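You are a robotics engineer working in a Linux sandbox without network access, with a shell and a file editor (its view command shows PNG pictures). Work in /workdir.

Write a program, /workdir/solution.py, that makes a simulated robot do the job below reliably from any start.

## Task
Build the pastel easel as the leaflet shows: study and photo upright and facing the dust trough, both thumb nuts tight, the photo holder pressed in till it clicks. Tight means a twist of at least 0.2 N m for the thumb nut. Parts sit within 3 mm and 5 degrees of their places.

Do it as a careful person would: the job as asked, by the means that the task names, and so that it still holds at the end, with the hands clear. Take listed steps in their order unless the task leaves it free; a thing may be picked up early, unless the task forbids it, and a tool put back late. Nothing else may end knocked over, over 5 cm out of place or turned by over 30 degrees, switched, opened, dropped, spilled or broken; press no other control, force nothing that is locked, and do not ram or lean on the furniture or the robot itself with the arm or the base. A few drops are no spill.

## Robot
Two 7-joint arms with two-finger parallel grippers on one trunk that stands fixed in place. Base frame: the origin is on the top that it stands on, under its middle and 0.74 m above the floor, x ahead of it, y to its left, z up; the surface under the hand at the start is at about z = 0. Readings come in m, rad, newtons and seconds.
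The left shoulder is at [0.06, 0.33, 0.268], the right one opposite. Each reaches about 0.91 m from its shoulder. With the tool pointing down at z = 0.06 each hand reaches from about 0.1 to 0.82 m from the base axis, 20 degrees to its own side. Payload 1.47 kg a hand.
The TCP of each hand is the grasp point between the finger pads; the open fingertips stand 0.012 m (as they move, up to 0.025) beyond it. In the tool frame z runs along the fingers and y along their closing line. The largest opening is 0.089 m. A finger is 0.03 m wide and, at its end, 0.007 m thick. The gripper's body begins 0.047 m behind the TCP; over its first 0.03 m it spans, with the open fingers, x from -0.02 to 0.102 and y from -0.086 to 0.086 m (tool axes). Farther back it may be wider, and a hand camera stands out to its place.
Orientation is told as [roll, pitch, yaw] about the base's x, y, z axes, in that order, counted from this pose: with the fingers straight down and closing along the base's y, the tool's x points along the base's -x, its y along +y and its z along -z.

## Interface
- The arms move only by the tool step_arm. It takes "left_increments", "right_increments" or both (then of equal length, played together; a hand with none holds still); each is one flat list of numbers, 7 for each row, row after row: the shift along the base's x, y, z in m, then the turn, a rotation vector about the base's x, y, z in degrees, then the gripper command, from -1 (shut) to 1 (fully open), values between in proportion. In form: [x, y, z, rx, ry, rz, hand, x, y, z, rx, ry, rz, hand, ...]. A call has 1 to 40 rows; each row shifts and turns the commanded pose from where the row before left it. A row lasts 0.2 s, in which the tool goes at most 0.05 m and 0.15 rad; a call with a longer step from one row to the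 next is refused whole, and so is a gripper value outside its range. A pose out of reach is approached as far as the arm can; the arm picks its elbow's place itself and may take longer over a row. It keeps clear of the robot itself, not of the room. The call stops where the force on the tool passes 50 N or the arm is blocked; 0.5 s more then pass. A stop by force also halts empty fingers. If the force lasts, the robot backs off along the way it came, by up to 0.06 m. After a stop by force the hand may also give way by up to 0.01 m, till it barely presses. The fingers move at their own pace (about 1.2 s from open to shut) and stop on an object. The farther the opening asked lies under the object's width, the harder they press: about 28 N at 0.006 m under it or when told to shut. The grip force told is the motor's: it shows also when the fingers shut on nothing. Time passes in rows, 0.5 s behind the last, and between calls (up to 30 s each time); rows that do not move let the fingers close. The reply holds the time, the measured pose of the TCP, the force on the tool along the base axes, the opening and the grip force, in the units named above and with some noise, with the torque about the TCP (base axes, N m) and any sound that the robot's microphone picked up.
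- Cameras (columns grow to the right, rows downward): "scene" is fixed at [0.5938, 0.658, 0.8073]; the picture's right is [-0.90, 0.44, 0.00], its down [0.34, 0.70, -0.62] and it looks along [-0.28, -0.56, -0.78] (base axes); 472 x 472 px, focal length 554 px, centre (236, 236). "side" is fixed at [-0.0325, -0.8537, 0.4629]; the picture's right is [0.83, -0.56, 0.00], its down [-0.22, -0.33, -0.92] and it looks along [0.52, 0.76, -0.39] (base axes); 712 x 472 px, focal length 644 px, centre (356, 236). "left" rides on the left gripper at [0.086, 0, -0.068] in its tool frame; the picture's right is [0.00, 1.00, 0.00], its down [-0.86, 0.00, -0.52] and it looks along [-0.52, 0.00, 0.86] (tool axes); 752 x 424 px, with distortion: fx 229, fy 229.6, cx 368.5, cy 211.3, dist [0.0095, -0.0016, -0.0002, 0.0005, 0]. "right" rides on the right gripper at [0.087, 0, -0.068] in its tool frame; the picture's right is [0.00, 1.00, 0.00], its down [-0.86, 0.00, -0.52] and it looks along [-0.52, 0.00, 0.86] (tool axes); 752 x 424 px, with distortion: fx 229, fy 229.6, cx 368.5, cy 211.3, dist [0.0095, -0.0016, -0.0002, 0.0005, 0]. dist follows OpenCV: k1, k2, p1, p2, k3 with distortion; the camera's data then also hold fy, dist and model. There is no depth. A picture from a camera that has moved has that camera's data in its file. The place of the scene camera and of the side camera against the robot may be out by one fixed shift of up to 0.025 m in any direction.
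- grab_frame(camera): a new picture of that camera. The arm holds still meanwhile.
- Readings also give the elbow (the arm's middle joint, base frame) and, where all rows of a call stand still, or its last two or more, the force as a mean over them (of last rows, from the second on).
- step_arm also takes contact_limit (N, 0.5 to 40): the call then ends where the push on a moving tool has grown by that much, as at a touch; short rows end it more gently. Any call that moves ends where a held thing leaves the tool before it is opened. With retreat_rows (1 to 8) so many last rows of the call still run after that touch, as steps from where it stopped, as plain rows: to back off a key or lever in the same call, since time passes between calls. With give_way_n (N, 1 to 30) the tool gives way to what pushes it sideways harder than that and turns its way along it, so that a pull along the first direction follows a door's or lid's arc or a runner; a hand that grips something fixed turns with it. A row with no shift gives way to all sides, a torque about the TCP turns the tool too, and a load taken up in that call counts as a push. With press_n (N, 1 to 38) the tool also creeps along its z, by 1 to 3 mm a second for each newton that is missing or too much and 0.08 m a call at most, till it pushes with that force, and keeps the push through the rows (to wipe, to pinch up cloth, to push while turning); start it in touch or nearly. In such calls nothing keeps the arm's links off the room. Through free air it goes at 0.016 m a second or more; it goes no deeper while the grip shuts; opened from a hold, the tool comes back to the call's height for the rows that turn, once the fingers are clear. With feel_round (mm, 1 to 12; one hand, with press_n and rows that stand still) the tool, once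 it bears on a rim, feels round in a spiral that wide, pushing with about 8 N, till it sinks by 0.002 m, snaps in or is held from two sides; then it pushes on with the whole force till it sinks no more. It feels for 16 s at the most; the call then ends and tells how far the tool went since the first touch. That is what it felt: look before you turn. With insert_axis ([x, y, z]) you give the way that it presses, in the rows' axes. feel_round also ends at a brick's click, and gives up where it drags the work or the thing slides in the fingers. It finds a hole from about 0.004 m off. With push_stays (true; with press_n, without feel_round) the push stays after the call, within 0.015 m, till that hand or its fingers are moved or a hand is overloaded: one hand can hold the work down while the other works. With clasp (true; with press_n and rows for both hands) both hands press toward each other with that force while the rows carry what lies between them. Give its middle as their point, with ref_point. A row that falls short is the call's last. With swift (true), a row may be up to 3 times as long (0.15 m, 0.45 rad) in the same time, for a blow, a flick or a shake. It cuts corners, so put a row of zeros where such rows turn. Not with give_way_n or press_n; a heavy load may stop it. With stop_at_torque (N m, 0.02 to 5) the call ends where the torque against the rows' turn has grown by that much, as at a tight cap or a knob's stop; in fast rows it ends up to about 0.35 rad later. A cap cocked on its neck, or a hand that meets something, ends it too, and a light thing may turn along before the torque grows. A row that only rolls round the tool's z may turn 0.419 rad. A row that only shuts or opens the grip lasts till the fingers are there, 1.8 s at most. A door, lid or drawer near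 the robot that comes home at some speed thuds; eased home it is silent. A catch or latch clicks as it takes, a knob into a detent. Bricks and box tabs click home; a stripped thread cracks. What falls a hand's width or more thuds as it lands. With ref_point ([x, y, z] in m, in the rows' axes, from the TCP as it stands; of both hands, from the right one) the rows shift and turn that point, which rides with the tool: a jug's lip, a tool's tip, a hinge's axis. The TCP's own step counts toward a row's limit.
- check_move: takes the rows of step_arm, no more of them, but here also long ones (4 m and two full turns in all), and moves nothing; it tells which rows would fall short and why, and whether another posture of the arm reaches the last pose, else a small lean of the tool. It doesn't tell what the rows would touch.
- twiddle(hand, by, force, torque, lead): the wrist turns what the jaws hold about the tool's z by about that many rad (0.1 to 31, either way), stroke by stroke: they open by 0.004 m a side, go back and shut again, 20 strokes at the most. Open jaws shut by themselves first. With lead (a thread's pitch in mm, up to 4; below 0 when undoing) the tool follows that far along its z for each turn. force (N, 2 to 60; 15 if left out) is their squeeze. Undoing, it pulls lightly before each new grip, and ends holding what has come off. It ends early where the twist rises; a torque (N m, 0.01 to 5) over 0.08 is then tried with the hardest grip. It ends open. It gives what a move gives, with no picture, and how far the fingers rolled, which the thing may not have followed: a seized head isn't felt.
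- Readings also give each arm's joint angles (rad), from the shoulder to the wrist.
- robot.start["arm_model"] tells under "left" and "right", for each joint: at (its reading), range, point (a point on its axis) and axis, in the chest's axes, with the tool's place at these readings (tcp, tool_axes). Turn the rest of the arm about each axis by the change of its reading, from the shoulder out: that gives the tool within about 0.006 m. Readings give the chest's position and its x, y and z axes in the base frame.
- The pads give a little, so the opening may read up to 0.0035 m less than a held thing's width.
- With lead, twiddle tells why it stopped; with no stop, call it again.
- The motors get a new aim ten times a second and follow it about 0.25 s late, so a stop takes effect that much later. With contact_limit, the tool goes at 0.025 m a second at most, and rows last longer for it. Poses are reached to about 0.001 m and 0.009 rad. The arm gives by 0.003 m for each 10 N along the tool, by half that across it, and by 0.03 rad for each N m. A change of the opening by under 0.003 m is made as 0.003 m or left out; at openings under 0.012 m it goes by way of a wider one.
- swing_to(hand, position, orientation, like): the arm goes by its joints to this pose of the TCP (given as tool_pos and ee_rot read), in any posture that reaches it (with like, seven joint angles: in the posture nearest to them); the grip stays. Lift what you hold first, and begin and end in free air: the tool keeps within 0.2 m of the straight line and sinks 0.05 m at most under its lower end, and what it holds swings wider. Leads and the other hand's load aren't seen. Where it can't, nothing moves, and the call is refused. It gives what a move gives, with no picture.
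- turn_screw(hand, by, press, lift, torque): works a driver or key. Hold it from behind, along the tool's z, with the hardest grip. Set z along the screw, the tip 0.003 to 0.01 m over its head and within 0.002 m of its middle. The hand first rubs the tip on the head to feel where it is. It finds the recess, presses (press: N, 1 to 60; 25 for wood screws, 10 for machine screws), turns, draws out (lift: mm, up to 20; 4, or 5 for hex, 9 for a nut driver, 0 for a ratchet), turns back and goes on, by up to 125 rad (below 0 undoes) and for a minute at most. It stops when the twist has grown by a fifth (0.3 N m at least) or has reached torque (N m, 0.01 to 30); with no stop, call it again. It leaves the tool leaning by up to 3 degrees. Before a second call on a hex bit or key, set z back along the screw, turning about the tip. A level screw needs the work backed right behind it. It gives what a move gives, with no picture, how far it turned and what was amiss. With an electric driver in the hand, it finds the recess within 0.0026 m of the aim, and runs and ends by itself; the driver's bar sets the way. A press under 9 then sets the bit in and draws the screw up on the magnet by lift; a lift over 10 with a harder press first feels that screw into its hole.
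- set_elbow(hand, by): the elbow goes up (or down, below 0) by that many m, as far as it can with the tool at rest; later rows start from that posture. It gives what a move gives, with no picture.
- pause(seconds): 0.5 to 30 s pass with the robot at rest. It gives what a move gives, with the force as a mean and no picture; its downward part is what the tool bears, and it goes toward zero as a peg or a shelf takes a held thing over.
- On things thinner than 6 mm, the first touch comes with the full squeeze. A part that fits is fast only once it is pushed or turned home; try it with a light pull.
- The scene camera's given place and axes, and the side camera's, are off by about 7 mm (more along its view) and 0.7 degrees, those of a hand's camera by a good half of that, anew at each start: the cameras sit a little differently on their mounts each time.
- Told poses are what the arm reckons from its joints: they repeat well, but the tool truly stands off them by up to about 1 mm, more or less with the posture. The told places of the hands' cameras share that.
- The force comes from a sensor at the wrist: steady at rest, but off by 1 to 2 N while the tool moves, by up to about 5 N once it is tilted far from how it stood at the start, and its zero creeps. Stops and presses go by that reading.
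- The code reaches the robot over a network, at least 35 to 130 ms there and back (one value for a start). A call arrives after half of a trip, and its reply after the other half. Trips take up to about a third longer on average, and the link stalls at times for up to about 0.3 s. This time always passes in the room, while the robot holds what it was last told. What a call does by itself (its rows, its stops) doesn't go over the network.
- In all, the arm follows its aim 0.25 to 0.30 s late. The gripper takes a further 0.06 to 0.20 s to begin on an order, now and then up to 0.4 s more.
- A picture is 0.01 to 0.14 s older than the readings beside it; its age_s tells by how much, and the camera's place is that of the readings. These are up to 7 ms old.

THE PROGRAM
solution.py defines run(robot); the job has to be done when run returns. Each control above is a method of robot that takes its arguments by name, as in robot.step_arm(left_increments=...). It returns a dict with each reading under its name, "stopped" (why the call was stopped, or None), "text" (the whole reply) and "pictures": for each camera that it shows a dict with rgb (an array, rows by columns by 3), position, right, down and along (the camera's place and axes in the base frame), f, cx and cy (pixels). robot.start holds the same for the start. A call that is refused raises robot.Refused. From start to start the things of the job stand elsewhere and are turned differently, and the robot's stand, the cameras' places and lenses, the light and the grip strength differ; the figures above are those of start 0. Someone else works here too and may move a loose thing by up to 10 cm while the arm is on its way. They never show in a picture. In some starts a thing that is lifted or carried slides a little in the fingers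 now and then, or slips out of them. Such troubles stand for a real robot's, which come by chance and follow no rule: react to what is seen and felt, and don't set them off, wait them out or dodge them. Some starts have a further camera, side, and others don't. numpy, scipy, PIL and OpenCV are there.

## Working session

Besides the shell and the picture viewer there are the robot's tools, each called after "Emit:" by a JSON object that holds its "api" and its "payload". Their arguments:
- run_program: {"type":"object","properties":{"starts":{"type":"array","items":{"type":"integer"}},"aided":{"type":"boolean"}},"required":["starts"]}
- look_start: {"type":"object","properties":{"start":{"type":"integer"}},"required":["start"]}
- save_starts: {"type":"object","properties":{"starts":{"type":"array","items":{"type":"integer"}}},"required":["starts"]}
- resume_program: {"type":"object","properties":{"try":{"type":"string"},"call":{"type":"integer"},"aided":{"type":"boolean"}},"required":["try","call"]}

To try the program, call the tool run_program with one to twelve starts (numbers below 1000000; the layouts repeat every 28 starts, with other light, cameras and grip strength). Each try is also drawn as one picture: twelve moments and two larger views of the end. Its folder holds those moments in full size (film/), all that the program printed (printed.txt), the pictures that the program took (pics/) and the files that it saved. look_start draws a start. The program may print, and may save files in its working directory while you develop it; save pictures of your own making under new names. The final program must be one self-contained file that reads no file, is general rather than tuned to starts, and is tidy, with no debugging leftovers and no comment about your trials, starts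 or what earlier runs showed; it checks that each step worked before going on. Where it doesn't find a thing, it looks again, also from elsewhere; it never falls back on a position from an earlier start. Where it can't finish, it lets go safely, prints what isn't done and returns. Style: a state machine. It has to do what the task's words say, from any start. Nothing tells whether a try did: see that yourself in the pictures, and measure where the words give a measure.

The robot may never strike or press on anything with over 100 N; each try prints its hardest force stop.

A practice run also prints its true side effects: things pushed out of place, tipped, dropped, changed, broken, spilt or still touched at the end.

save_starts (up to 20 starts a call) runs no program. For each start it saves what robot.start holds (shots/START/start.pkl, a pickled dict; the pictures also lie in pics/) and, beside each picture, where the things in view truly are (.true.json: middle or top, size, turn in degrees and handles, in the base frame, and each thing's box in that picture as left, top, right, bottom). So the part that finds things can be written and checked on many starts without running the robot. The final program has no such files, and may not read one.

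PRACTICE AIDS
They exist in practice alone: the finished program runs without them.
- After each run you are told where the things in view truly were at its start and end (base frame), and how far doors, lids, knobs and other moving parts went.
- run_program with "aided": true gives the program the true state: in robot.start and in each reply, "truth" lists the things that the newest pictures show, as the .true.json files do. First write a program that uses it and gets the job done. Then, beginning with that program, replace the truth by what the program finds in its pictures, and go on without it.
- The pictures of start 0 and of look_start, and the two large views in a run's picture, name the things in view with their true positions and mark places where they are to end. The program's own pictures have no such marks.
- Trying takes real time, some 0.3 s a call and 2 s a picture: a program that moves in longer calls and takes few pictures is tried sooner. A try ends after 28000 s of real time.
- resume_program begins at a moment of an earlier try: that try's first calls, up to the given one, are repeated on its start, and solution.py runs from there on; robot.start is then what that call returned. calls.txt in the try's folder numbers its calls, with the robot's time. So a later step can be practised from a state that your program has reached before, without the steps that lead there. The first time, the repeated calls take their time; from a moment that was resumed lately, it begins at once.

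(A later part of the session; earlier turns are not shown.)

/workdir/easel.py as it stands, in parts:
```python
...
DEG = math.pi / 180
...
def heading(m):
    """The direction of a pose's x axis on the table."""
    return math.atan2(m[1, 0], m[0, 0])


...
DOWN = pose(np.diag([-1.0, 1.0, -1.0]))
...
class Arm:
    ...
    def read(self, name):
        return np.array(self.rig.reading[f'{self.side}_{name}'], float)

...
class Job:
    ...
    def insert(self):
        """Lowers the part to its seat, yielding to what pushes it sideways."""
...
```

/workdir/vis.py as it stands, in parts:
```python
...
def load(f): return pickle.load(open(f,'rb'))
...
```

View /workdir/tmp/a.png

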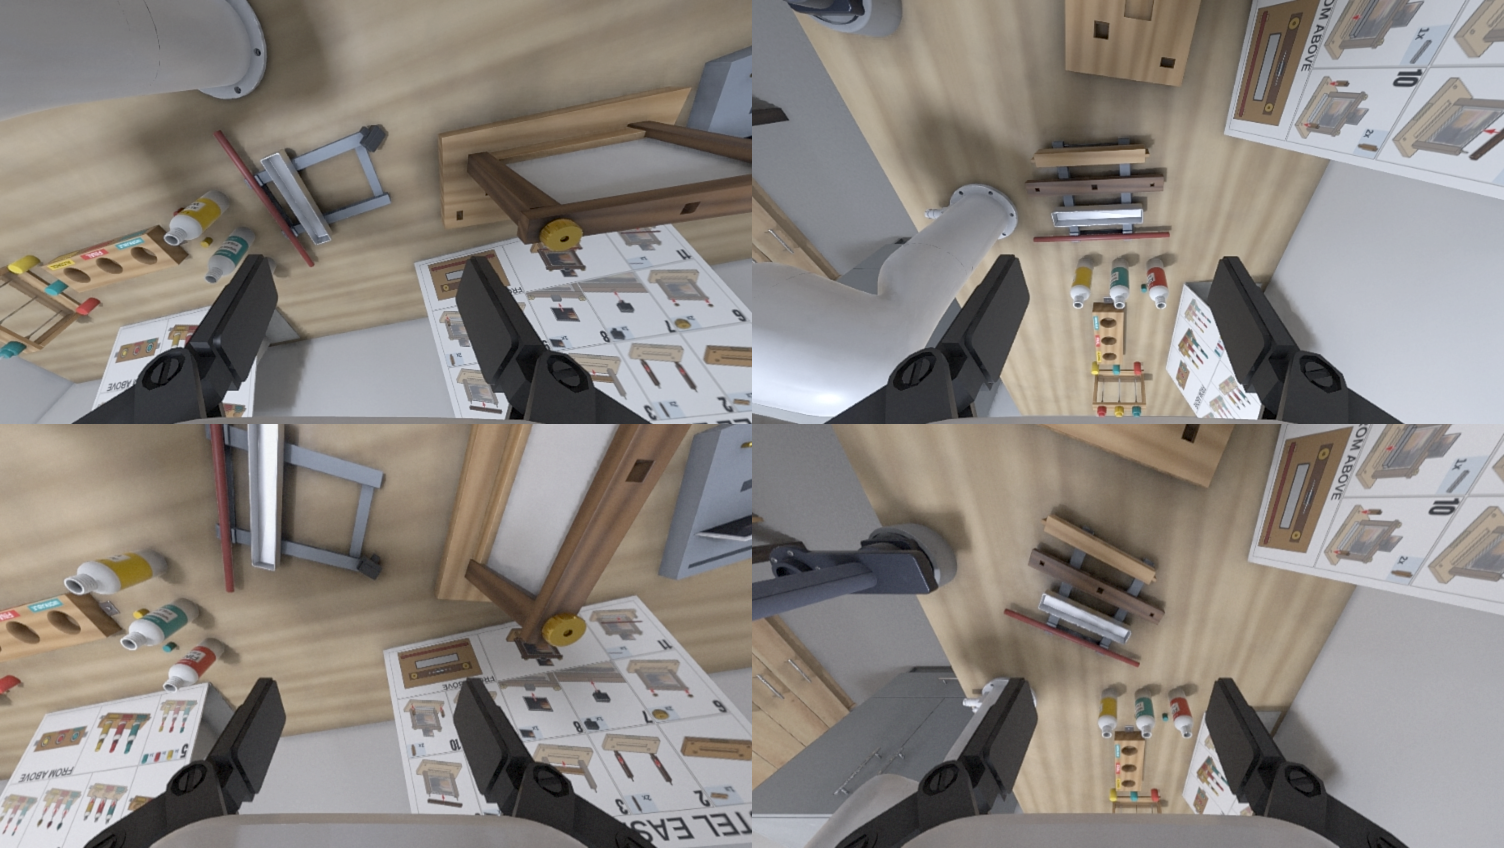

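```bash
cd /workdir && awk '/== PLAN nut 2/,/^\[900\]/' runs/021_start20/log.txt | grep -v "^      " | cut -c1-200 | head -40; python - <<'E'
import pickle,glob,numpy as np,sys
sys.path.insert(0,'.')
from dev import *
for f in sorted(glob.glob('runs/021_start20/states/*TIGHTEN*'))[:3]+sorted(glob.glob('runs/021_start20/states/*RECOVER*'))[:1]:
    d=pickle.load(open(f,'rb'));print(f,d['active'],d['joints'][d['active']],d['arms'][d['active']][4][:3,3])
E
grep -n "twiddle" runs/021_start20/calls.txt | head -8
```

```text
[707] == PLAN nut 2 call 327
[707] plan nut 2 1.18 left 18 10
[707] == APPROACH nut 2 call 327
[717]   fit 49 
[717] == GRASP nut 2 call 333
[724] shut 0.0269 [0.5 1.1 0. ] 27.6
[727] == AIM nut 2 call 339
[734]    slide [-0.8  0.8  1.5] gain 0.00 of 0.69 
[734]   fit 50 
[734]   fit 51 
[737]    slide [ 0.  -0.8  2. ] gain 0.00 of 0.70 
[737]   fit 52 
[737]   fit 53 
[737] == INSERT nut 2 call 345
[738]    aim 0.0 0.0 [0.3 0.1 9.1] [ 0.2  0.  -0.2] [ 0.5  1.1 -0.5] [-0.16  0.06  0.04] 0.0269
[741]    free [0.7 0.4 0.2] [ 0.2 -0.  -0.2] [ 0.7  1.  -0.5] [-0.08  0.07  0.03] 0.0269
[742]    touch [0.8 0.3 0.2] [ 0.2  0.  -0.2] [0.7 1.1 0.2] [-0.1   0.07  0.04] 0.0269
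[742] == RELEASE nut 2 call 348
[745] == TIGHTEN nut 2 call 350
[750]    STOPPED the arm has no room for the strokes
[784] twiddle ['time_s: 784.3', 'fingers rolled: 2.304', 'strokes: 5', 'stopped: the arm has no room for the strokes'] [0. 0. 0.]
[784]    STOPPED the arm has no room for the strokes
[813] twiddle ['time_s: 812.7', 'fingers rolled: 0.489', 'strokes: 3', 'stopped: the arm has no room for the strokes'] [-0.     0.     0.001]
[813]    STOPPED the arm has no room for the strokes
[842] twiddle ['time_s: 841.6', 'fingers rolled: 0.506', 'strokes: 3', 'stopped: the arm has no room for the strokes'] [-0.001 -0.001  0.   ]
[842]    STOPPED the arm has no room for the strokes
[870] twiddle ['time_s: 870.2', 'fingers rolled: 0.401', 'strokes: 3', 'stopped: the arm has no room for the strokes'] [-0.001 -0.001 -0.   ]
[872] TIGHT False 0.6
[872] SETBACK TIGHTEN nut 2 is not tight on the rail
[872] == RECOVER nut 2 call 359
[875] == TIGHTEN nut 2 call 361
[876]    check_move: left hand would fall short: row 6, 7, 8, 9, 10, 11, 12, 13, 14 (row 6: the arm would meet the other arm; short by 0.003 m and 0.122 rad; another posture of the arm reaches the las
[876] UNWIND [ 0.087  0.604  1.63   1.719 -0.581  1.471 -2.976]
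[889]    unwound [ 0.002 -0.442  0.002  1.82  -0.003  1.761  0.003]
[898]    STOPPED the arm has no room for the strokes
[921] twiddle ['time_s: 920.8', 'the right upper arm leant on something, up to 7 N', 'fingers rolled: 1.065', 'strokes: 2', 'stopped: the arm has no room for the strokes'] [-0.001  0.002 -0.001]
[921]    STOPPED the arm has no room for the strokes
[960] twiddle ['time_s: 960.1', 'fingers rolled: 1.292', 'strokes: 4', 'stopped: the arm has no room for the strokes'] [-0.001  0.002 -0.001]
[960]    STOPPED the arm has no room for the strokes
[988] twiddle ['time_s: 988.2', 'fingers rolled: 0.559', 'strokes: 3', 'stopped: the arm has no room for the strokes'] [-0.001  0.002 -0.001]
runs/021_start20/states/0316_TIGHTEN.pkl left [ 0.785  0.342  0.274  1.468 -0.094  1.344 -2.094] [ 0.366 -0.153  0.279]
runs/021_start20/states/0350_TIGHTEN.pkl left [ 0.185  0.232  1.293  1.796 -0.23   1.286 -1.52 ] [ 0.163 -0.16   0.279]
runs/021_start20/states/0361_TIGHTEN.pkl left [ 0.087  0.602  1.63   1.719 -0.581  1.471 -2.976] [ 0.163 -0.16   0.298]
runs/021_start20/states/0359_RECOVER.pkl left [ 0.084  0.625  1.604  1.791 -0.609  1.401 -2.957] [ 0.163 -0.16   0.268]
321:321 602.8 s twiddle
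322:322 664.5 s twiddle
323:323 701.6 s twiddle
355:355 784.3 s twiddle
356:356 812.7 s twiddle
357:357 841.6 s twiddle
358:358 870.2 s twiddle
370:370 920.8 s twiddle
```

```bash
cd /workdir && awk '/== INSERT holder/,/== PLAN photo/' runs/021_start18/log.txt | grep -v "^      " | cut -c1-150 | head -60; grep -h "== PRESS" -A8 runs/021_start{16,17,19,21,22,24,25,27}/log.txt | grep "touch\|free\|HEARD\|CLICK" | cut -c1-120
```

```text
[1047] == INSERT holder call 444
[1049]    aim 0.0 0.0 [-0.3 -0.7 13.5] [-0.2  0.2 -0.1] [-0.2 -0.9 -1.7] [ 0.08  0.15 -0.07] 0.032
[1052]    free [-0.1 -0.1  5.9] [-0.5 -0.  -0.2] [-0.6  1.  10.4] [ 0.17  0.41 -0.13] 0.032
[1053] == RELEASE holder call 447
[1056] == PRESS holder call 449
[1066]    touch [0.141 0.052 0.245] [-0.1 -0.8 -1.2]
[1071]    touch [0.141 0.052 0.245] [-0.7 -0.3 -0.1]
[1078]    touch [0.141 0.052 0.244] [-0.3 -0.1  0.1]
[1080] CLICKED False
[1080] SETBACK PRESS the holder does not click
[1080] == RECOVER holder call 460
[1084] == PRESS holder call 462
[1093]    touch [0.141 0.053 0.244] [-0.4 -1.2 -0.6]
[1098]    touch [0.142 0.053 0.244] [-0.2 -0.4 -0.1]
[1105]    touch [0.141 0.052 0.244] [ 0.  -0.3 -0.1]
[1107] CLICKED False
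[1107] SETBACK PRESS the holder does not click
[1107] == RECOVER holder call 473
[1111] == PRESS holder call 475
[1120]    touch [0.141 0.053 0.244] [-0.3 -1.3 -0.6]
[1126]    touch [0.141 0.053 0.244] [-0.2 -0.3 -0.3]
[1132]    touch [0.141 0.053 0.244] [-0.3 -0.2 -0.1]
[1134] CLICKED False
[1134] SETBACK PRESS the holder does not click
[1134] == RECOVER holder call 486
[1138] == PRESS holder call 488
[1148]    touch [0.141 0.053 0.244] [-0.2 -1.3 -0.6]
[1153]    touch [0.141 0.053 0.244] [ 0.3 -1.2 -0.6]
[1160]    touch [0.141 0.053 0.244] [ 0.2 -0.3 -0.3]
[1162] CLICKED False
[1162] SETBACK PRESS the holder does not click
[1162] == RECOVER holder call 499
[1165] == PRESS holder call 501
[1175]    touch [0.141 0.053 0.243] [-0.3  0.  -0.4]
[1180]    touch [0.141 0.053 0.243] [ 0.  -0.4 -0.8]
[1181]    HEARD ['heard: snap']
[1188]    touch [0.141 0.053 0.24 ] [ 0.2 -0.7 -1. ]
[1190] CLICKED True
[1190] == CHECK holder call 512
[1196]   fit 64 
[1196] CHECK holder 0.75 [-0.2 -0.9 -0.1] [ 0.1  0.  -0.1]
[1196] == PLAN photo call 515
[956]    touch [0.257 0.118 0.244] [-0.6  1.1  1. ]
[957]    HEARD ['heard: snap']
[963]    touch [0.258 0.117 0.24 ] [-0.3  1.   0.9]
[965] CLICKED True
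[890]    touch [0.228 0.073 0.245] [-0.6 -0.3  0.1]
[891]    HEARD ['heard: snap']
[898]    touch [0.227 0.072 0.241] [-0.1 -0.1  0.4]
[900] CLICKED True
[956]    touch [ 0.265 -0.031  0.246] [-0.1  0.2 -0.1]
[957]    HEARD ['heard: snap']
[963]    touch [ 0.264 -0.031  0.241] [ 0.7 -0.8  0.4]
[965] CLICKED True
[939]    touch [0.387 0.052 0.244] [-0.1  0.2  1.6]
[940]    HEARD ['heard: snap']
[946]    touch [0.389 0.053 0.24 ] [-0.2 -0.2  2.4]
[948] CLICKED True
[927]    touch [0.286 0.092 0.245] [0.9 0.4 0.2]
[933]    touch [0.287 0.09  0.245] [0.9 1.  0.3]
[934]    HEARD ['heard: snap']
[942]    touch [0.285 0.088 0.241] [0.1 0.8 1.2]
[944] CLICKED True
[1012]    touch [0.264 0.06  0.245] [-0.1 -0.8 -0.3]
[1013]    HEARD ['heard: snap']
[1019]    touch [0.264 0.06  0.24 ] [0.5 0.  0.6]
[1020] CLICKED True
[980]    touch [0.263 0.102 0.245] [-0.5  0.3  0.5]
[981]    HEARD ['heard: snap']
[987]    touch [0.263 0.1   0.241] [-0.4  0.   0.4]
[988] CLICKED True
[878]    touch [ 0.227 -0.058  0.246] [0.8 0.7 0.9]
[878]    HEARD ['heard: snap']
[884]    touch [ 0.226 -0.06   0.244] [0.6 0.4 0.3]
[886] CLICKED True
```

```bash
cd /workdir && python - <<'E'
import pickle,glob,numpy as np,sys,re
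sys.path.insert(0,'.')
from dev import *
for s in range(16,28):
    fs=sorted(glob.glob(f'runs/021_start{s}/states/*'));o=[]
    for a,b in zip(fs,fs[1:]):
        if 'TIGHTEN' in a and len(o)<2:
            d=pickle.load(open(a,'rb'));e=pickle.load(open(b,'rb'));k=d['active']
            o.append(f"{k[0]} {d['arms'][k][4][:2,3].round(2)} q7 {d['joints'][k][6]:.1f}->{e['joints'][k][6]:.1f} yaw {heading(d['arms'][k][4]@DOWN)/DEG:.0f}->{heading(e['arms'][k][4]@DOWN)/DEG:.0f}")
    L=open(f'runs/021_start{s}/log.txt').read()
    print(s,*o,re.findall(r"rolled: ([\d.]+)', 'strokes: (\d+)",L)[:6],'leant' in L)
E
grep -h "leant" runs/02[01]_start*/log.txt | cut -c1-150 | head; grep -n "check_move" runs/021_start27/log.txt | cut -c1-330 | head -8
```

```text
16 l [0.36 0.15] q7 -2.0->-1.5 yaw 21->47 l [0.16 0.09] q7 1.0->-0.8 yaw -163->55 [('17.279', '7'), ('15.708', '6'), ('5.201', '4'), ('21.118', '7'), ('15.708', '6'), ('3.176', '4')] False
17 l [0.33 0.08] q7 1.7->-1.6 yaw -173->33 l [0.13 0.06] q7 1.7->-0.5 yaw -177->66 [('20.42', '7'), ('15.533', '6'), ('1.902', '3'), ('20.944', '7'), ('15.708', '6'), ('0.82', '2')] False
18 l [ 0.13 -0.05] q7 -0.3->-0.0 yaw 84->109 l [0.15 0.15] q7 1.8->-2.2 yaw -94->-52 [('18.151', '7'), ('15.708', '6'), ('4.311', '4'), ('21.118', '7'), ('16.232', '7')] False
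19 l [ 0.36 -0.08] q7 0.5->-2.1 yaw 153->-2 l [0.17 0.01] q7 0.6->-2.1 yaw 156->-30 [('19.548', '7'), ('15.708', '6'), ('2.321', '3'), ('20.246', '7'), ('15.708', '6'), ('1.466', '3')] False
20 l [ 0.37 -0.15] q7 -2.1->-1.5 yaw -1->25 l [ 0.16 -0.16] q7 -1.5->-3.0 yaw 5->-93 [('16.406', '6'), ('16.057', '6'), ('5.498', '4'), ('2.304', '5'), ('0.489', '3'), ('0.506', '3')] True
21 l [ 0.41 -0.04] q7 -0.4->-0.1 yaw 106->128 l [0.36 0.15] q7 -0.9->0.1 yaw 104->144 [('18.5', '7'), ('15.359', '6'), ('4.049', '4'), ('18.675', '7'), ('15.708', '6'), ('3.595', '4')] False
22 l [0.38 0.12] q7 -2.2->-1.8 yaw 18->45 l [0.19 0.06] q7 -1.8->-0.9 yaw 21->47 [('16.092', '6'), ('15.882', '6'), ('5.393', '4'), ('17.977', '7'), ('15.708', '6'), ('4.485', '4')] False
23 l [ 0.31 -0.04] q7 -0.8->-0.3 yaw 82->105 l [0.33 0.16] q7 1.7->-0.3 yaw -95->118 [('17.628', '7'), ('15.708', '6'), ('4.922', '4'), ('21.118', '7'), ('16.232', '6'), ('0.628', '2')] False
24 l [0.36 0.09] q7 -1.9->-1.5 yaw 15->45 l [0.17 0.03] q7 1.1->-0.9 yaw -161->47 [('17.104', '6'), ('15.708', '6'), ('4.939', '4'), ('21.118', '7'), ('15.708', '6'), ('4.416', '4')] False
25 l [0.36 0.12] q7 1.4->-1.3 yaw -168->56 l [0.16 0.08] q7 -1.6->-1.1 yaw 9->33 [('20.246', '7'), ('15.708', '6'), ('1.833', '3'), ('17.802', '7'), ('15.708', '6'), ('4.52', '4')] False
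26 l [0.41 0.15] q7 0.2->0.6 yaw 168->-167 l [0.22 0.21] q7 1.4->-1.0 yaw -105->62 [('18.675', '7'), ('15.708', '6'), ('3.63', '4'), ('21.118', '7'), ('16.406', '6'), ('0.192', '2')] False
27 l [ 0.33 -0.05] q7 1.2->0.4 yaw -173->151 l [ 0.12 -0.06] q7 1.3->-1.3 yaw -177->31 [('20.246', '7'), ('15.359', '6'), ('3.002', '4'), ('19.897', '7'), ('15.708', '6'), ('2.199', '3')] False
[921] twiddle ['time_s: 920.8', 'the right upper arm leant on something, up to 7 N', 'fingers rolled: 1.065', 'strokes: 2', 'stopped: the arm has no r
[1063] twiddle ['time_s: 1062.6', 'the right upper arm leant on something, up to 8 N', 'fingers rolled: 1.065', 'strokes: 2', 'stopped: the arm has no
[1197] twiddle ['time_s: 1197.0', 'the right upper arm leant on something, up to 7 N', 'fingers rolled: 1.065', 'strokes: 2', 'stopped: the arm has no
[1463] twiddle ['time_s: 1463.3', 'the right upper arm leant on something, up to 7 N', 'fingers rolled: 1.065', 'strokes: 2', 'stopped: the arm has no
[1605] twiddle ['time_s: 1605.2', 'the right upper arm leant on something, up to 7 N', 'fingers rolled: 1.065', 'strokes: 2', 'stopped: the arm has no
[1764] twiddle ['time_s: 1764.5', 'the right upper arm leant on something, up to 9 N', 'fingers rolled: 1.065', 'strokes: 2', 'stopped: the arm has no
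[1895] twiddle ['time_s: 1895.2', 'the right upper arm leant on something, up to 7 N', 'fingers rolled: 1.065', 'strokes: 2', 'stopped: the arm has no
648:[1156]    check_move: left hand would fall short: row 1, 2, 25, 26, 27, 28, 29, 30, 31 (row 1: the arm would meet the robot's body; short by 0.01 m and 0.0 rad; another posture of the arm reaches the last pose)
649:[1156]    check_move: left hand would fall short: row 1, 2, 33, 34, 35, 36 (row 1: the arm would meet the robot's body; short by 0.01 m and 0.0 rad; another posture of the arm reaches the last pose)
657:[1166]    check_move: left hand would fall short: row 25, 26, 27, 28, 29, 30, 31 (row 25: the arm would meet the other arm; short by 0.036 m and 0.035 rad; another posture of the arm reaches the last pose)
658:[1166]    check_move: left hand would fall short: row 28, 29, 30, 31, 32, 33, 34, 35, 36, 37, 38, 39 (row 28: joint 1 at its end (1 is at the shoulder); short by 0.013 m and 0.017 rad; another posture of the arm reaches the last pose)
666:[1174]    check_move: left hand would fall short: row 24, 25, 26, 27, 28, 29, 30 (row 24: the arm would meet the other arm; short by 0.028 m and 0.07 rad; no clear posture reaches the last pose from here; it does with the tool turned by [0.017, -0.262, 0.0] rad about the base axes)
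667:[1174]    check_move: left hand would fall short: row 31, 32, 33, 34, 35, 36, 37, 38 (row 31: the arm would meet the other arm; short by 0.009 m and 0.0 rad; no clear posture reaches the last pose from here; it does with the tool turned by [0.017, -0.262, 0.0] rad about the base axes)
675:[1184]    check_move: left hand would fall short: row 24, 25, 26, 27, 28, 29, 30 (row 24: the arm would meet the other arm; short by 0.028 m and 0.07 rad; no clear posture reaches the last pose from here; it does with the tool turned by [-0.244, -0.017, -0.07] rad about the base axes)
676:[1184]    check_move: left hand would fall short: row 31, 32, 33, 34, 35, 36, 37, 38 (row 31: the arm would meet the other arm; short by 0.017 m and 0.0 rad; no clear posture reaches the last pose from here; it does with the tool turned by [-0.244, -0.017, -0.07] rad about the base axes)
```

```bash
cd /workdir && awk '/== PLAN fork 1/,/== PLAN fork 2/' runs/021_start27/log.txt | grep -v "^       [a-eg-z]\|check_move" | cut -c1-150 | head -64; awk '/== AIM fork 2/,/== PLAN stick/' runs/021_start16/log.txt | grep -v "^       [a-eg-z]" | cut -c1-150 | grep -v "fit [0-9]" | head -50
```

```text
[991] == PLAN fork 1 call 419
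[993] plan fork 1 1.89 left 4 3
[993] == APPROACH fork 1 call 420
[1011]   fit 73 
       fork 1  sup 0.73 n 149 [0.65 0.85] off [-0.8 -0.3 -0.4  0.2  0.2 -1. ] err [-0.4  0.6 -0.4] yaw -0.5 tilt 0.3/0
[1011] == GRASP fork 1 call 428
[1018] shut 0.0161 [0.6 0.4 0. ] 28.3
[1020] == AIM fork 1 call 434
[1029]    slide [-0.8  0.   0.5] gain 0.00 of 0.47 
[1029]   fit 74 
      *fork 1  sup 0.66 n  56  off [-0.7  0.2 -0.2 -0.  -0.1  0. ] err [-0.3 -0.5 -0.4] yaw -0.4 tilt 0.1/0
[1029]   fit 75 
[1032]    slide [-0.8  0.   0. ] gain 0.00 of 0.58 
[1032]   fit 76 
      *fork 1  sup 0.81 n  56  off [-0.5  0.2 -0.3 -0.  -0.1  0. ] err [ 0.3 -1.   0.2] yaw -0.4 tilt 0.1/0
[1032]   fit 77 
[1032] == INSERT fork 1 call 440
[1034]    aim 0.0 0.0 [-1.1  0.1 19.1] [0.1 0.2 0.1] [ 0.5  0.4 -0.2] [-0.08  0.08  0.02] 0.0161
[1035]    touch [-0.3  0.4 15.4] [ 0.1  0.1 -0. ] [0.3 0.6 0.2] [-0.09  0.12  0.02] 0.0161
[1037]    aim -1.3 0.0 [-0.7 -1.3 19.5] [0.1 0.2 0.1] [ 0.6  0.4 -0.3] [-0.07  0.09  0.02] 0.0161
[1039]    touch [-0.4 -0.7 15.2] [0.2 0.1 0.1] [ 0.5 -0.1 -0.7] [-0.09  0.11  0.02] 0.0161
[1041]    aim 1.3 0.0 [-0.5  0.3 19. ] [-0.2 -0.1  0.1] [ 0.7  0.5 -0.4] [-0.09  0.11  0.03] 0.0161
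[1043]    touch [-0.9  0.6 16.3] [-0.3 -0.1  0.1] [0.7 0.7 0. ] [-0.08  0.11  0.03] 0.0161
[1045]    aim -0.7 1.1 [-1.1 -0.8 18.9] [-0.2 -0.1  0.1] [ 0.7  0.2 -0.5] [-0.04  0.11  0.03] 0.0161
[1047]    touch [-0.5 -0.6 15.5] [-0.2 -0.2  0.1] [-0.1  0.2 -0.7] [-0.1   0.15  0.03] 0.0161
[1049]    aim -0.7 -1.1 [ 0.5 -0.7 19.8] [-0.2 -0.1  0.1] [ 0.7  0.5 -0.4] [-0.09  0.1   0.02] 0.0161
[1050]    touch [ 0.4 -0.7 15. ] [-0.1  0.   0.1] [ 1.2 -0.5 -1.1] [-0.11  0.06  0.01] 0.0161
[1052]    aim 0.6 1.1 [-0.8  0.8 18.9] [-0.2 -0.   0. ] [ 0.6  0.3 -0.4] [-0.06  0.09  0.02] 0.0161
[1054]    touch [-0.9  0.6 16.2] [-0.3 -0.   0. ] [0.5 0.7 0.1] [-0.07  0.1   0.02] 0.0161
[1056]    aim 0.6 -1.1 [ 1.3  0.8 18.8] [-0.2 -0.   0. ] [ 0.6  0.5 -0.3] [-0.08  0.1   0.02] 0.0161
[1058]    touch [ 0.6  0.3 15.5] [-0.3  0.   0. ] [ 1.   0.7 -0.2] [-0.03  0.07  0.02] 0.0161
[1059] SETBACK INSERT the fork 1 does not go in
[1059] == RECOVER fork 1 call 461
[1062] == GAUGE fork 1 call 462
[1070]    touch [ 6.8  0.4 17.2] [ 0.1 -0.  -0.1] [0.6 0.5 0.4] [-0.07  0.11  0.03] 0.0161
[1072]    gauged 1.4 [-2.4  0.8  1.5]
[1072] == AIM fork 1 call 467
[1075]    slide [-0.8  0.   0.5] gain 0.00 of 0.40 
[1075]   fit 78 
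      *fork 1  sup 0.57 n  58  off [-0.1  0.1 -0.  -0.   0.1  0. ] err [-2.4 -0.9 -1.4] yaw 0.1 tilt 0.2/2
[1075]   fit 79 
[1078]    slide [0. 0. 0.] gain 0.00 of 0.45 
[1078]   fit 80 
      *fork 1  sup 0.59 n  58  off [ 0.   0.1 -0.1 -0.   0.   0. ] err [-1.7 -0.9 -0.9] yaw 0.1 tilt 0.2/2
[1078]   fit 81 
[1078] == INSERT fork 1 call 473
[1079]    aim 0.0 0.0 [ 0.   0.4 18.6] [0.  0.1 0.1] [ 0.8  0.4 -0.2] [-0.08  0.11  0.03] 0.0161
[1081]    touch [-0.3 -0.2 14.2] [0.  0.1 0.1] [0.7 0.8 0.1] [-0.04  0.11  0.03] 0.0161
[1083]    aim -2.1 1.2 [-1.8 -1.9 19.4] [0.  0.1 0.1] [ 0.6  0.5 -0.3] [-0.08  0.09  0.03] 0.0161
[1085]    touch [-0.6 -1.7 13.8] [0.  0.  0.1] [0.6 0.6 0. ] [-0.1   0.1   0.02] 0.0161
[1087]    aim -2.1 -1.2 [ 1.  -2.2 19.1] [0.  0.1 0.1] [ 0.6  0.4 -0.3] [-0.07  0.1   0.03] 0.0161
[1090]    touch [ 0.1 -1.5 12.1] [0.2 0.2 0.1] [ 1.5 -0.1 -0.2] [-0.14  0.05  0.01] 0.0161
[1092]    aim -0.0 2.4 [-2.2 -0.3 19.3] [0.  0.1 0.1] [ 0.6  0.4 -0.4] [-0.07  0.1   0.03] 0.0161
[1094]    touch [-2.7  0.4 15.6] [0.  0.1 0.1] [0.5 0.5 0.4] [-0.07  0.09  0.02] 0.0161
[1096]    aim -0.0 -2.4 [ 2.5 -0.1 18.8] [0.  0.1 0.1] [ 0.7  0.3 -0.3] [-0.06  0.1   0.03] 0.0161
[1098]    touch [ 2.5 -0.  15.4] [0.  0.1 0.1] [0.6 0.2 0.4] [-0.06  0.1   0.03] 0.0161
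[1100]    aim 2.1 1.2 [-1.6  1.7 19.7] [0.  0.1 0.1] [ 0.4  0.5 -0.2] [-0.08  0.07  0.02] 0.0161
[1102]    touch [-1.3  2.  15.6] [0.  0.1 0.1] [0.5 0.3 0.3] [-0.08  0.07  0.02] 0.0161
[1104]    aim 2.1 -1.2 [ 0.9  2.3 19. ] [0.  0.1 0.1] [ 0.5  0.4 -0.2] [-0.08  0.08  0.02] 0.0161
[1106]    touch [ 1.   2.  15.5] [0.  0.1 0.1] [0.7 0.4 0.2] [-0.08  0.1   0.03] 0.0161
[1106] SETBACK INSERT the fork 1 does not go in
[1106] == RECOVER fork 1 call 494
[1109] == GAUGE fork 1 call 495
[1118]    touch [ 7.  -0.2 15.8] [-0.2 -0.2  0.1] [0.6 0.2 0.4] [-0.07  0.09  0.02] 0.0161
[1137] == AIM fork 2 call 491
[1145]    slide [-1.6  0.8  0.5] gain 0.00 of 0.58 
      *fork 2  sup 0.71 n  52  off [-0.4 -0.1  0.   0.  -0.1  0. ] err [-1.6 -0.5 -0.4] yaw 0.7 tilt 0.5/0
       fork 1  sup 0.60 n  24  off [-0. -0.  0.  0. -0. -0.] err [ 0.4 -0.1 -1. ] yaw 0.5 tilt 0.3/0
[1148]    slide [-1.6  0.8  1. ] gain 0.00 of 0.58 
      *fork 2  sup 0.72 n  52  off [-0.3  0.  -0.  -0.  -0.   0. ] err [-1.7 -0.4 -1. ] yaw 0.2 tilt 0.2/0
       fork 1  sup 0.87 n   3  off [-0.   0.1 -0.  -0.  -0.   0. ] err [ 1.   0.2 -0.5] yaw 0.4 tilt 0.2/0
[1148] == INSERT fork 2 call 497
[1150]    aim 0.0 0.0 [ 0.2 -0.  19. ] [ 0.1 -0.1 -0.3] [-0.2  0.5 -0.1] [-0.08 -0.04 -0.02] 0.0159
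[1152]    touch [-0.  -0.5 14.3] [ 0.1 -0.1 -0.3] [-0.3  0.6 -0.1] [-0.08 -0.01 -0.02] 0.0159
[1154]    aim -1.3 0.0 [-0.1 -1.1 18.9] [ 0.1 -0.1 -0.3] [-0.2  0.5 -0.2] [-0.08 -0.03 -0.02] 0.0159
[1156]    touch [-0.1 -1.4 14.2] [ 0.1 -0.1 -0.3] [-0.3  0.5 -0.1] [-0.12  0.   -0.01] 0.0159
[1158]    aim 1.3 0.0 [-0.3  1.7 19.7] [ 0.1 -0.1 -0.3] [-0.2  0.5 -0.5] [-0.08 -0.04 -0.02] 0.0159
[1160]    touch [-0.4  1.6 16. ] [ 0.1 -0.1 -0.3] [-0.1  0.7  0.1] [-0.1  -0.01 -0.02] 0.0159
[1162]    aim -0.7 1.1 [-1.1 -0.8 18.8] [ 0.1 -0.1  0.2] [-0.1  0.7 -0.4] [-0.09 -0.04 -0.02] 0.0159
[1164]    touch [-0.6 -0.5 14.7] [ 0.1 -0.1  0.2] [-0.4  0.3  0.1] [-0.1  0.   0. ] 0.0159
[1166]    aim -0.7 -1.1 [ 0.9 -1.  19.1] [ 0.1 -0.1  0.2] [-0.2  0.7 -0.4] [-0.09 -0.04 -0.01] 0.0159
[1168]    touch [ 0.8 -0.5 14.1] [ 0.1 -0.1  0.2] [0.2 0.7 0.1] [-0.08 -0.07  0.  ] 0.0159
[1170]    aim 0.6 1.1 [-0.7  0.5 18.9] [ 0.1 -0.1  0.2] [-0.2  0.5 -0.4] [-0.07 -0.03 -0.02] 0.0159
[1172]    touch [-0.9  1.  15.9] [ 0.1 -0.1  0.2] [-0.3  0.9  0.3] [-0.06 -0.04 -0.02] 0.0159
[1174]    aim 0.6 -1.1 [ 1.3  0.5 18.9] [ 0.1 -0.1  0.2] [ 0.   0.5 -0.5] [-0.07 -0.01 -0.01] 0.0159
[1175]    touch [ 1.2  1.1 15.9] [ 0.1 -0.1  0.2] [-0.1  0.5  0.1] [-0.06 -0.01 -0.01] 0.0159
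[1176] SETBACK INSERT the fork 2 does not go in
[1176] == RECOVER fork 2 call 518
[1179] == GAUGE fork 2 call 519
[1188]    touch [ 7.  -0.  15.9] [-0.1  0.1 -0.2] [-0.1  0.5  0.1] [-0.1  -0.04 -0.01] 0.0159
[1189]    gauged 0.5 [-1.6  0.8  0.5]
[1189] == AIM fork 2 call 524
[1192]    slide [0. 0. 0.] gain 0.00 of 0.57 
      *fork 2  sup 0.71 n  53  off [ 0.2 -0.  -0.1  0.  -0.   0. ] err [-2.4 -0.4 -1.4] yaw 0.2 tilt 0.3/1
       fork 1  sup 0.51 n  37  off [-0. -0. -0. -0. -0. -0.] err [ 0.4 -0.  -0.6] yaw 0.4 tilt 0.3/0
[1195]    slide [-0.8  0.8  1. ] gain 0.00 of 0.57 
      *fork 2  sup 0.71 n  52  off [ 0.3 -0.  -0.1 -0.   0.1  0. ] err [-2.3 -0.1 -1.4] yaw 0.2 tilt 0.2/1
       fork 1  sup 0.87 n   4  off [-0.   0.1 -0.  -0.  -0.   0. ] err [ 0.7  0.3 -0.6] yaw 0.4 tilt 0.3/0
[1195] == INSERT fork 2 call 530
[1197]    aim 0.0 0.0 [-0.3 -0.6 19.1] [ 0.1  0.2 -0.3] [-0.1  0.4 -0.2] [-0.06 -0.02 -0.01] 0.0159
[1199]    touch [-0.2 -0.8 14. ] [ 0.   0.2 -0.3] [-0.2  0.6  0.1] [-0.01 -0.04  0.  ] 0.0159
[1201]    aim -2.1 1.2 [-1.9 -2.  19.2] [0.1 0.1 0.2] [-0.2  0.2 -0.4] [-0.03 -0.04 -0.01] 0.0159
[1203]    touch [-1.6 -1.7 15.6] [0.1 0.1 0.2] [-0.1  0.1  0. ] [-0.04 -0.04 -0.01] 0.0159
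[1205]    aim -2.1 -1.2 [ 0.6 -1.6 18.6] [0.1 0.1 0.2] [-0.1  0.4 -0.3] [-0.05 -0.03 -0.02] 0.0159
[1208]    free [ 0.6 -1.6  9.7] [0.3 0.1 0.2] [ 0.  -1.4 -0.3] [-0.14 -0.02  0.  ] 0.0159
[1211]    touch [ 0.5 -1.7 -0.4] [0.1 0.2 0.2] [0.1 0.3 0.3] [-0.06 -0.02  0.  ] 0.0159
[1211] == RELEASE fork 2 call 539
[1214] == CHECK fork 2 call 541
       fork 1  sup 0.63 n  72  off [-0.6 -0.2 -0.  -0.1 -0.1 -0. ] err [ 0.3 -0.8 -0.7] yaw 0.4 tilt 0.5/0 
       fork 2  sup 0.58 n  82  off [ 0.6 -0.4 -0.  -0.2  0.2  0. ] err [-1.  -2.1  0.1] yaw 0.5 tilt 0.3/0
[1217] CHECK fork 2 0.58 [ 2.5 -0.4  0.8] [-0.2 -0.1  0.1]
[1217] == PLAN stick call 544
```

```bash
cd /workdir && awk '/== PLAN trough/,/== AIM trough/' runs/021_start17/log.txt | grep -v "check_move" | cut -c1-160 | head -30; awk '/== PLAN trough/,/== PLAN fork 1/' runs/021_start24/log.txt | grep -v "^       [a-su-z]\|check_move\|fit [0-9]" | cut -c1-150 | head -64
```

```text
[944] == PLAN trough call 408
[946] plan trough 4.39 right 12 1
[946] == APPROACH trough call 409
[964]   fit 67 
       trough  sup 0.75 n 181 [0.65 0.87] off [-0.1 -1.1 -0.   0.  -0.   1.2] err [ 0.3  0.1 -0. ] yaw 0.1 tilt 0.0/0
[964] == GRASP trough call 418
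[974] shut 0.0 [ 0.2 -0.4 -0.2] 22.5
[974] SETBACK GRASP the trough is not between the fingers
[974] == RECOVER trough call 423
[977] == SEARCH trough call 425
[990]   found trough fit 68 sup 0.72 seen True [ 271.  -329.9    0. ] [ 0.   -0.    0.54] err [0.6 0.6 0. ] yaw 0.5 tilt 0.0/0
[990]   fit 68 
       trough  sup 0.72 n 327 [0.96 0.66 0.59] off [-1.3  1.1  0.   0.  -0.   0.5] err [0.6 0.6 0. ] yaw 0.5 tilt 0.0/0
[990] == PLAN trough call 434
[990] plan trough 2.61 right 1 0
[990] == APPROACH trough call 434
[998]   fit 69 
       trough  sup 0.77 n 172 [0.73 0.83] off [-0.1  0.5 -0.   0.  -0.  -0.2] err [-0.1 -0.4 -0. ] yaw 0.3 tilt 0.0/0
[998] == GRASP trough call 440
[1006] shut 0.0028 [ 0.6 -0.5 -0.3] 24.9
[1008] == AIM trough call 446
[1075] == PLAN trough call 473
[1077] plan trough 2.28 right 13 1
[1077] == APPROACH trough call 474
       trough  sup 0.83 n 185 [0.78 0.89] off [ 0.7 -0.4 -0.  -0.   0.   0. ] err [-1.5  0.6  0. ] yaw -0.6 tilt 0.0/0
[1095] == GRASP trough call 482
[1102] shut 0.0029 [0.4 0.3 0.1] 25.0
[1104] == AIM trough call 488
[1113]    slide [ 0.   2.4 -2.5] gain 0.03 of 0.78 
      *trough  sup 0.58 n  62  off [ 0.1 -0.3 -0.4  0.   0.  -0.1] err [-1.2 -0.8  3.9] yaw 0.3 tilt 11.6/11
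[1116]    slide [ 0.   2.4 -2. ] gain 0.03 of 0.81 
      *trough  sup 0.49 n  62  off [ 0.1 -0.1  0.2 -0.  -0.1 -0.1] err [-0.8 -1.   3.2] yaw -0.1 tilt 11.5/11
[1116] == INSERT trough call 494
[1117]    aim 0.0 0.0 [-0.3 -0.9  6.9] [-0.  -0.  -0.3] [ 0.3  0.  -0.3] [0.03 0.05 0.02] 0.0029
[1119]    touch [-0.1 -0.4  4.2] [-0.   0.1 -0.2] [0.5 0.3 0.6] [0.   0.18 0.01] 0.0029
[1120]    slide [ 0.   3.2 -2. ] gain 0.03 of 0.86 
[1121]    aim -1.3 0.0 [ 0.7 -1.2  7.5] [-0.   0.  -0.3] [-0.6 -0.2 -0.6] [0.   0.13 0.  ] 0.0029
[1123]    touch [ 0.7 -0.6  3.9] [-0.   0.   0.2] [0.4 0.2 0.4] [0.02 0.16 0.  ] 0.0029
[1124]    slide [ 0.   6.4 -2. ] gain 0.04 of 0.87 
[1126]    aim 1.3 0.0 [-0.8 -1.5  7.6] [-0.  -0.1  0.1] [ 1.5  0.9 -0.7] [-0.01  0.03  0.01] 0.0029
[1127]    touch [-0.7 -0.7  4. ] [-0.   0.   0.3] [1.1 0.7 0.2] [-0.05  0.13  0.01] 0.0029
[1128]    slide [ 0.   4.8 -3.5] gain 0.05 of 0.81 
[1130]    aim -0.7 1.1 [ 0.2 -2.7  7.1] [-0.  -0.1  0.2] [ 0.6  0.3 -0.4] [0.   0.09 0.01] 0.0029
[1131]    touch [ 0.3 -1.9  3.9] [-0.  -0.1  0.2] [ 0.5  0.2 -0.1] [0.02 0.1  0.02] 0.0029
[1132]    slide [ 0.   3.2 -1.5] gain 0.04 of 0.86 
[1134]    aim -0.7 -1.1 [ 0.5 -0.7  7.8] [-0.  -0.1  0.2] [ 0.4  0.1 -0.5] [0.02 0.06 0.02] 0.0029
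[1135]    touch [0.2 0.2 4. ] [-0.   0.   0.3] [0.7 0.2 0.2] [-0.01  0.15  0.02] 0.0029
[1136]    slide [ 0.   5.6 -2. ] gain 0.03 of 0.86 
[1138]    aim 0.6 1.1 [-0.6 -2.5  8.3] [-0.  -0.1  0.2] [ 0.5  0.  -0.6] [0.03 0.08 0.02] 0.0029
[1140]    touch [-0.9 -1.8  3.2] [-0.1  0.3  0.1] [0.4 0.3 0.2] [-0.04  0.11  0.03] 0.0029
[1140]    slide [ 0.   4.8 -3.5] gain 0.05 of 0.81 
[1142]    aim 0.6 -1.1 [-1.  -0.9  8.2] [-0.   0.1 -0.2] [ 0.9  0.1 -0.6] [0.   0.05 0.04] 0.0029
[1144]    touch [-0.5  1.   3.8] [ 0.   0.3 -0.3] [0.5 0.1 0.7] [-0.02  0.17  0.02] 0.0029
[1144]    slide [ 0.   2.4 -1.5] gain 0.02 of 0.85 
[1144] SETBACK INSERT the trough does not go in
[1144] == RECOVER trough call 522
[1155] == PUT_BACK trough call 524
[1164]    touch [  23.5 -356.3  -84.2] [11.6  0.9 -7.7] [1.1 0.2 0.8] [-0.02  0.18  0.04] 0.0029
[1167] == APPROACH trough call 529
       trough  sup 0.80 n 166 [0.72 0.92] off [ 0.2 -0.  -0.  -0.   0.  -0.2] err [-1.7  0.6 -0. ] yaw 0.3 tilt 0.0/0
[1176] == GRASP trough call 535
[1182] shut 0.0029 [0.2 0.5 0.4] 24.7
[1184] == AIM trough call 541
[1193]    slide [ 0.  0. -3.] gain 0.02 of 0.81 
      *trough  sup 0.73 n  62  off [ 0.2 -0.1 -0.2  0.   0.1 -0.1] err [-1.1 -0.5 -0.3] yaw 0.3 tilt 11.3/11
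[1196]    slide [ 0.  -1.6 -2. ] gain 0.01 of 0.83 
      *trough  sup 0.72 n  62  off [ 0.2 -0.1 -0.3  0.   0.1 -0. ] err [-0.9 -0.7  0.3] yaw 0.2 tilt 11.3/11
[1196] == INSERT trough call 547
[1198]    aim 0.0 0.0 [ 0.9 -1.2  7.9] [ 0.1 -0.2 -0. ] [ 0.4  0.3 -0.4] [-0.01  0.07  0.03] 0.0029
[1199]    touch [ 1.  -0.3  5.6] [ 0.1 -0.3 -0. ] [0.6 0.4 0.2] [-0.01  0.04  0.03] 0.0029
[1200]    slide [ 0.   0.8 -2. ] gain 0.01 of 0.85 
[1201]    aim -2.1 1.2 [ 3.  -1.7  8.2] [0.1 0.1 0. ] [ 0.6  0.  -0.3] [0.04 0.1  0.02] 0.0029
[1203]    touch [ 3.1 -1.2  6. ] [0.1 0.1 0. ] [0.1 0.2 0.1] [0.03 0.   0.04] 0.0029
[1204]    slide [ 0.  -1.6 -1.5] gain 0.00 of 0.86 
[1205]    aim -2.1 -1.2 [ 2.4 -0.5  7.9] [0.1 0.1 0. ] [ 0.3  0.2 -0.3] [0.01 0.05 0.03] 0.0029
[1206]    touch [2.9 0.4 6.3] [0.1 0.1 0. ] [0.5 0.  0.5] [0.04 0.02 0.02] 0.0029
[1207]    slide [ 0.   1.6 -2. ] gain 0.01 of 0.84 
[1208]    aim -0.0 2.4 [ 0.6 -3.5  6.9] [0.1 0.2 0.1] [ 0.5  0.2 -0.3] [0.01 0.09 0.02] 0.0029
[1211]    free [ 0.4 -1.8 -0.5] [ 0.1 -0.2 -0. ] [ 0.5  0.1 -0.2] [0.02 0.09 0.02] 0.0029
[1211]    slide [ 0.8 -0.8 -4. ] gain 0.01 of 0.86 
[1212]    touch [ 0.4 -1.4 -0.9] [ 0.1 -0.1 -0. ] [0.7 0.3 0.3] [-0.05  0.15  0.02] 0.0029
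[1212] == SETTLE trough call 563
[1215]    settled [0.7 1.7 1.4] [ 0.1 -0.2 -0. ] [ 0.6 -0.8  0. ] [-0.02  0.11  0.03] 0.0029
[1215] == RELEASE trough call 565
[1220] == CHECK trough call 567
```

```bash
cd /workdir && awk '/== PLAN holder/,/== INSERT holder/' runs/021_start24/log.txt | grep -v "^       [a-gi-z]\|fit [0-9]* *$" | cut -c1-250 | head -50;  awk '/== PLAN ledge/,/== INSERT ledge/' runs/021_start18/log.txt | grep "ledge\|slide\|touch\|shut" | cut -c1-150 | head -32
```

```text
[890] == PLAN holder call 363
[891] UNWIND [ 1.386 -0.614 -0.361  2.286 -0.209  1.431 -2.651]
[898]    unwound [ 0.311 -0.452 -0.208  1.815 -0.089  1.77   0.101]
[898] plan holder 2.63 left 7 0
[898] == APPROACH holder call 366
[911]   found holder fit 54 sup 0.77 seen True [198.5 435.3   8. ] [ 90.     0.   -34.97] err [-0.7  0.7 -0. ] yaw 0.0 tilt 90.0/90
       holder  sup 0.77 n 179 [0.85 0.71] off [-0.1 -0.8 -0.   0.   0.  -0.3] err [-0.7  0.7 -0. ] yaw 0.0 tilt 90.0/90
       holder  sup 0.77 n 179 [0.71 0.85] off [ 0.  -0.1 -0.   0.   0.  -0. ] err [-0.8  0.6 -0. ] yaw -0.0 tilt 90.0/90
[911] == GRASP holder call 372
[920] shut 0.032 [-0.3 -0.5 -0.3] 27.9
[922] == SET_DOWN holder call 378
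[931]    touch [ 0.7 -0.2 -0.2] [ 0.1 -0.2 -0.1] [ 0.1 -0.5  0.3] [ 0.04  0.05 -0.03] 0.032
[933] == PLAN holder call 383
[935] plan holder 2.7 left 2 1
[935] == APPROACH holder call 384
[944]   found holder fit 56 sup 0.83 seen True [505.4 559.8   8. ] [ 90.    -0.   -34.63] err [-1.  -0.7 -0. ] yaw 0.4 tilt 90.0/90
       holder  sup 0.83 n 160 [0.83 0.83] off [ 0.1  1.6 -0.  -0.  -0.  -0. ] err [-1.  -0.7 -0. ] yaw 0.4 tilt 90.0/90
       holder  sup 0.83 n 160 [0.82 0.83] off [ 0.  0. -0. -0. -0.  0.] err [-1.  -0.7 -0. ] yaw 0.4 tilt 90.0/90
[944] == GRASP holder call 390
[951] shut 0.032 [ 0.3 -0.4 -0.4] 27.7
[953] == AIM holder call 396
[966] SETBACK AIM the arm fell short
[966] == RECOVER holder call 402
[967] == GAUGE holder call 403
[967]    check_move: left hand would fall short: row 2 (row 2: the arm would meet the robot's body; short by 0.02 m and 0.0 rad; another posture of the arm reaches the last pose)
[967]    check_move: left hand would fall short: row 10 (row 10: the arm would meet the robot's body; short by 0.017 m and 0.0 rad; another posture of the arm reaches the last pose)
[967] UNWIND [ 1.88   1.482 -1.874  1.309  0.429  2.426  1.686]
[973] SETBACK GAUGE it found no way there; nothing moved
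[973] == RECOVER holder call 408
[974] == GAUGE holder call 409
[987]    touch [-7.4 -0.2 10.6] [ 0.1  0.1 -0. ] [ 0.3 -0.3  0.2] [ 0.07  0.03 -0.01] 0.032
[988]    gauged 0.3 [-0.8  0.   1. ]
[988] == AIM holder call 414
[992]    slide [0.8 2.4 1.5] gain 0.01 of 0.41 
      *holder  sup 0.79 n  45  off [ 0.  -0.   0.  -0.   0.1  0. ] err [-0.7 -0.6 -0.9] yaw -0.3 tilt 0.4/1
[994]    slide [0.8 2.4 0. ] gain 0.01 of 0.42 
      *holder  sup 0.83 n  45  off [-0.  -0.   0.  -0.   0.1  0. ] err [-0.9 -0.1 -0.4] yaw -0.4 tilt 0.1/1
[994] == INSERT holder call 420
[264] == PLAN ledge call 154
[264] plan ledge 1.56 right 0 1
[264] == APPROACH ledge call 154
       ledge   sup 0.74 n 181 [0.7  0.82] off [-0.6 -0.1  0.  -0.   0.  -0.1] err [ 0.1  0.4 -3. ] yaw 0.1 tilt 0.0/2
[291] == GRASP ledge call 164
[291] == PLAN ledge call 164
[293] plan ledge 1.47 right 1 0
[293] == APPROACH ledge call 165
       ledge   sup 0.75 n 189 [0.74 0.76] off [ 0.2  1.2  0.   0.   0.  -0.4] err [ 0.1  0.8 -3. ] yaw -0.3 tilt 0.0/2
[301] == GRASP ledge call 171
[309] shut 0.0221 [-0.4 -0.4  1.2] 27.9
[311] == AIM ledge call 177
[316]    slide [ 0.  -1.6 -3. ] gain 0.21 of 0.64 SLID
[316] == PUT_BACK ledge call 181
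[325]    touch [ -93.9 -282.8  -29.4] [-0.1  0.2 -8.6] [ 0.  -0.5  0.8] [-0.09  0.07  0.  ] 0.0221
[327] == APPROACH ledge call 186
       ledge   sup 0.73 n 183 [0.74 0.71] off [ 0.3  0.4  0.   0.   0.  -0.5] err [-0.6  0.9 -3. ] yaw -0.8 tilt 0.0/2
[336] == GRASP ledge call 192
[344] shut 0.0221 [ 0.2 -0.1  1.1] 28.0
[346] == AIM ledge call 198
[351]    slide [ 0.  -1.6 -3. ] gain 0.17 of 0.66 SLID
[351] == PUT_BACK ledge call 202
[360]    touch [ -93.6 -282.2  -29.2] [ 0.   0.  -9.1] [-0.1  0.   0.5] [-0.04  0.05 -0.02] 0.0221
[362] == APPROACH ledge call 207
       ledge   sup 0.73 n 188 [0.75 0.71] off [ 0.   0.2  0.   0.   0.  -0.4] err [-0.6  1.2 -3. ] yaw -0.2 tilt 0.0/2
[371] == GRASP ledge call 213
[379] shut 0.0221 [ 0.2 -0.3  0.7] 28.2
[381] == AIM ledge call 219
[387]    slide [ 0.  -1.6 -3. ] gain 0.23 of 0.66 SLID
[387] == PUT_BACK ledge call 223
[395]    touch [ -94.1 -282.1  -29.4] [-0.1 -0.  -9.7] [0.1 0.2 0.3] [-0.04  0.07 -0.02] 0.0221
[398] == APPROACH ledge call 228
```

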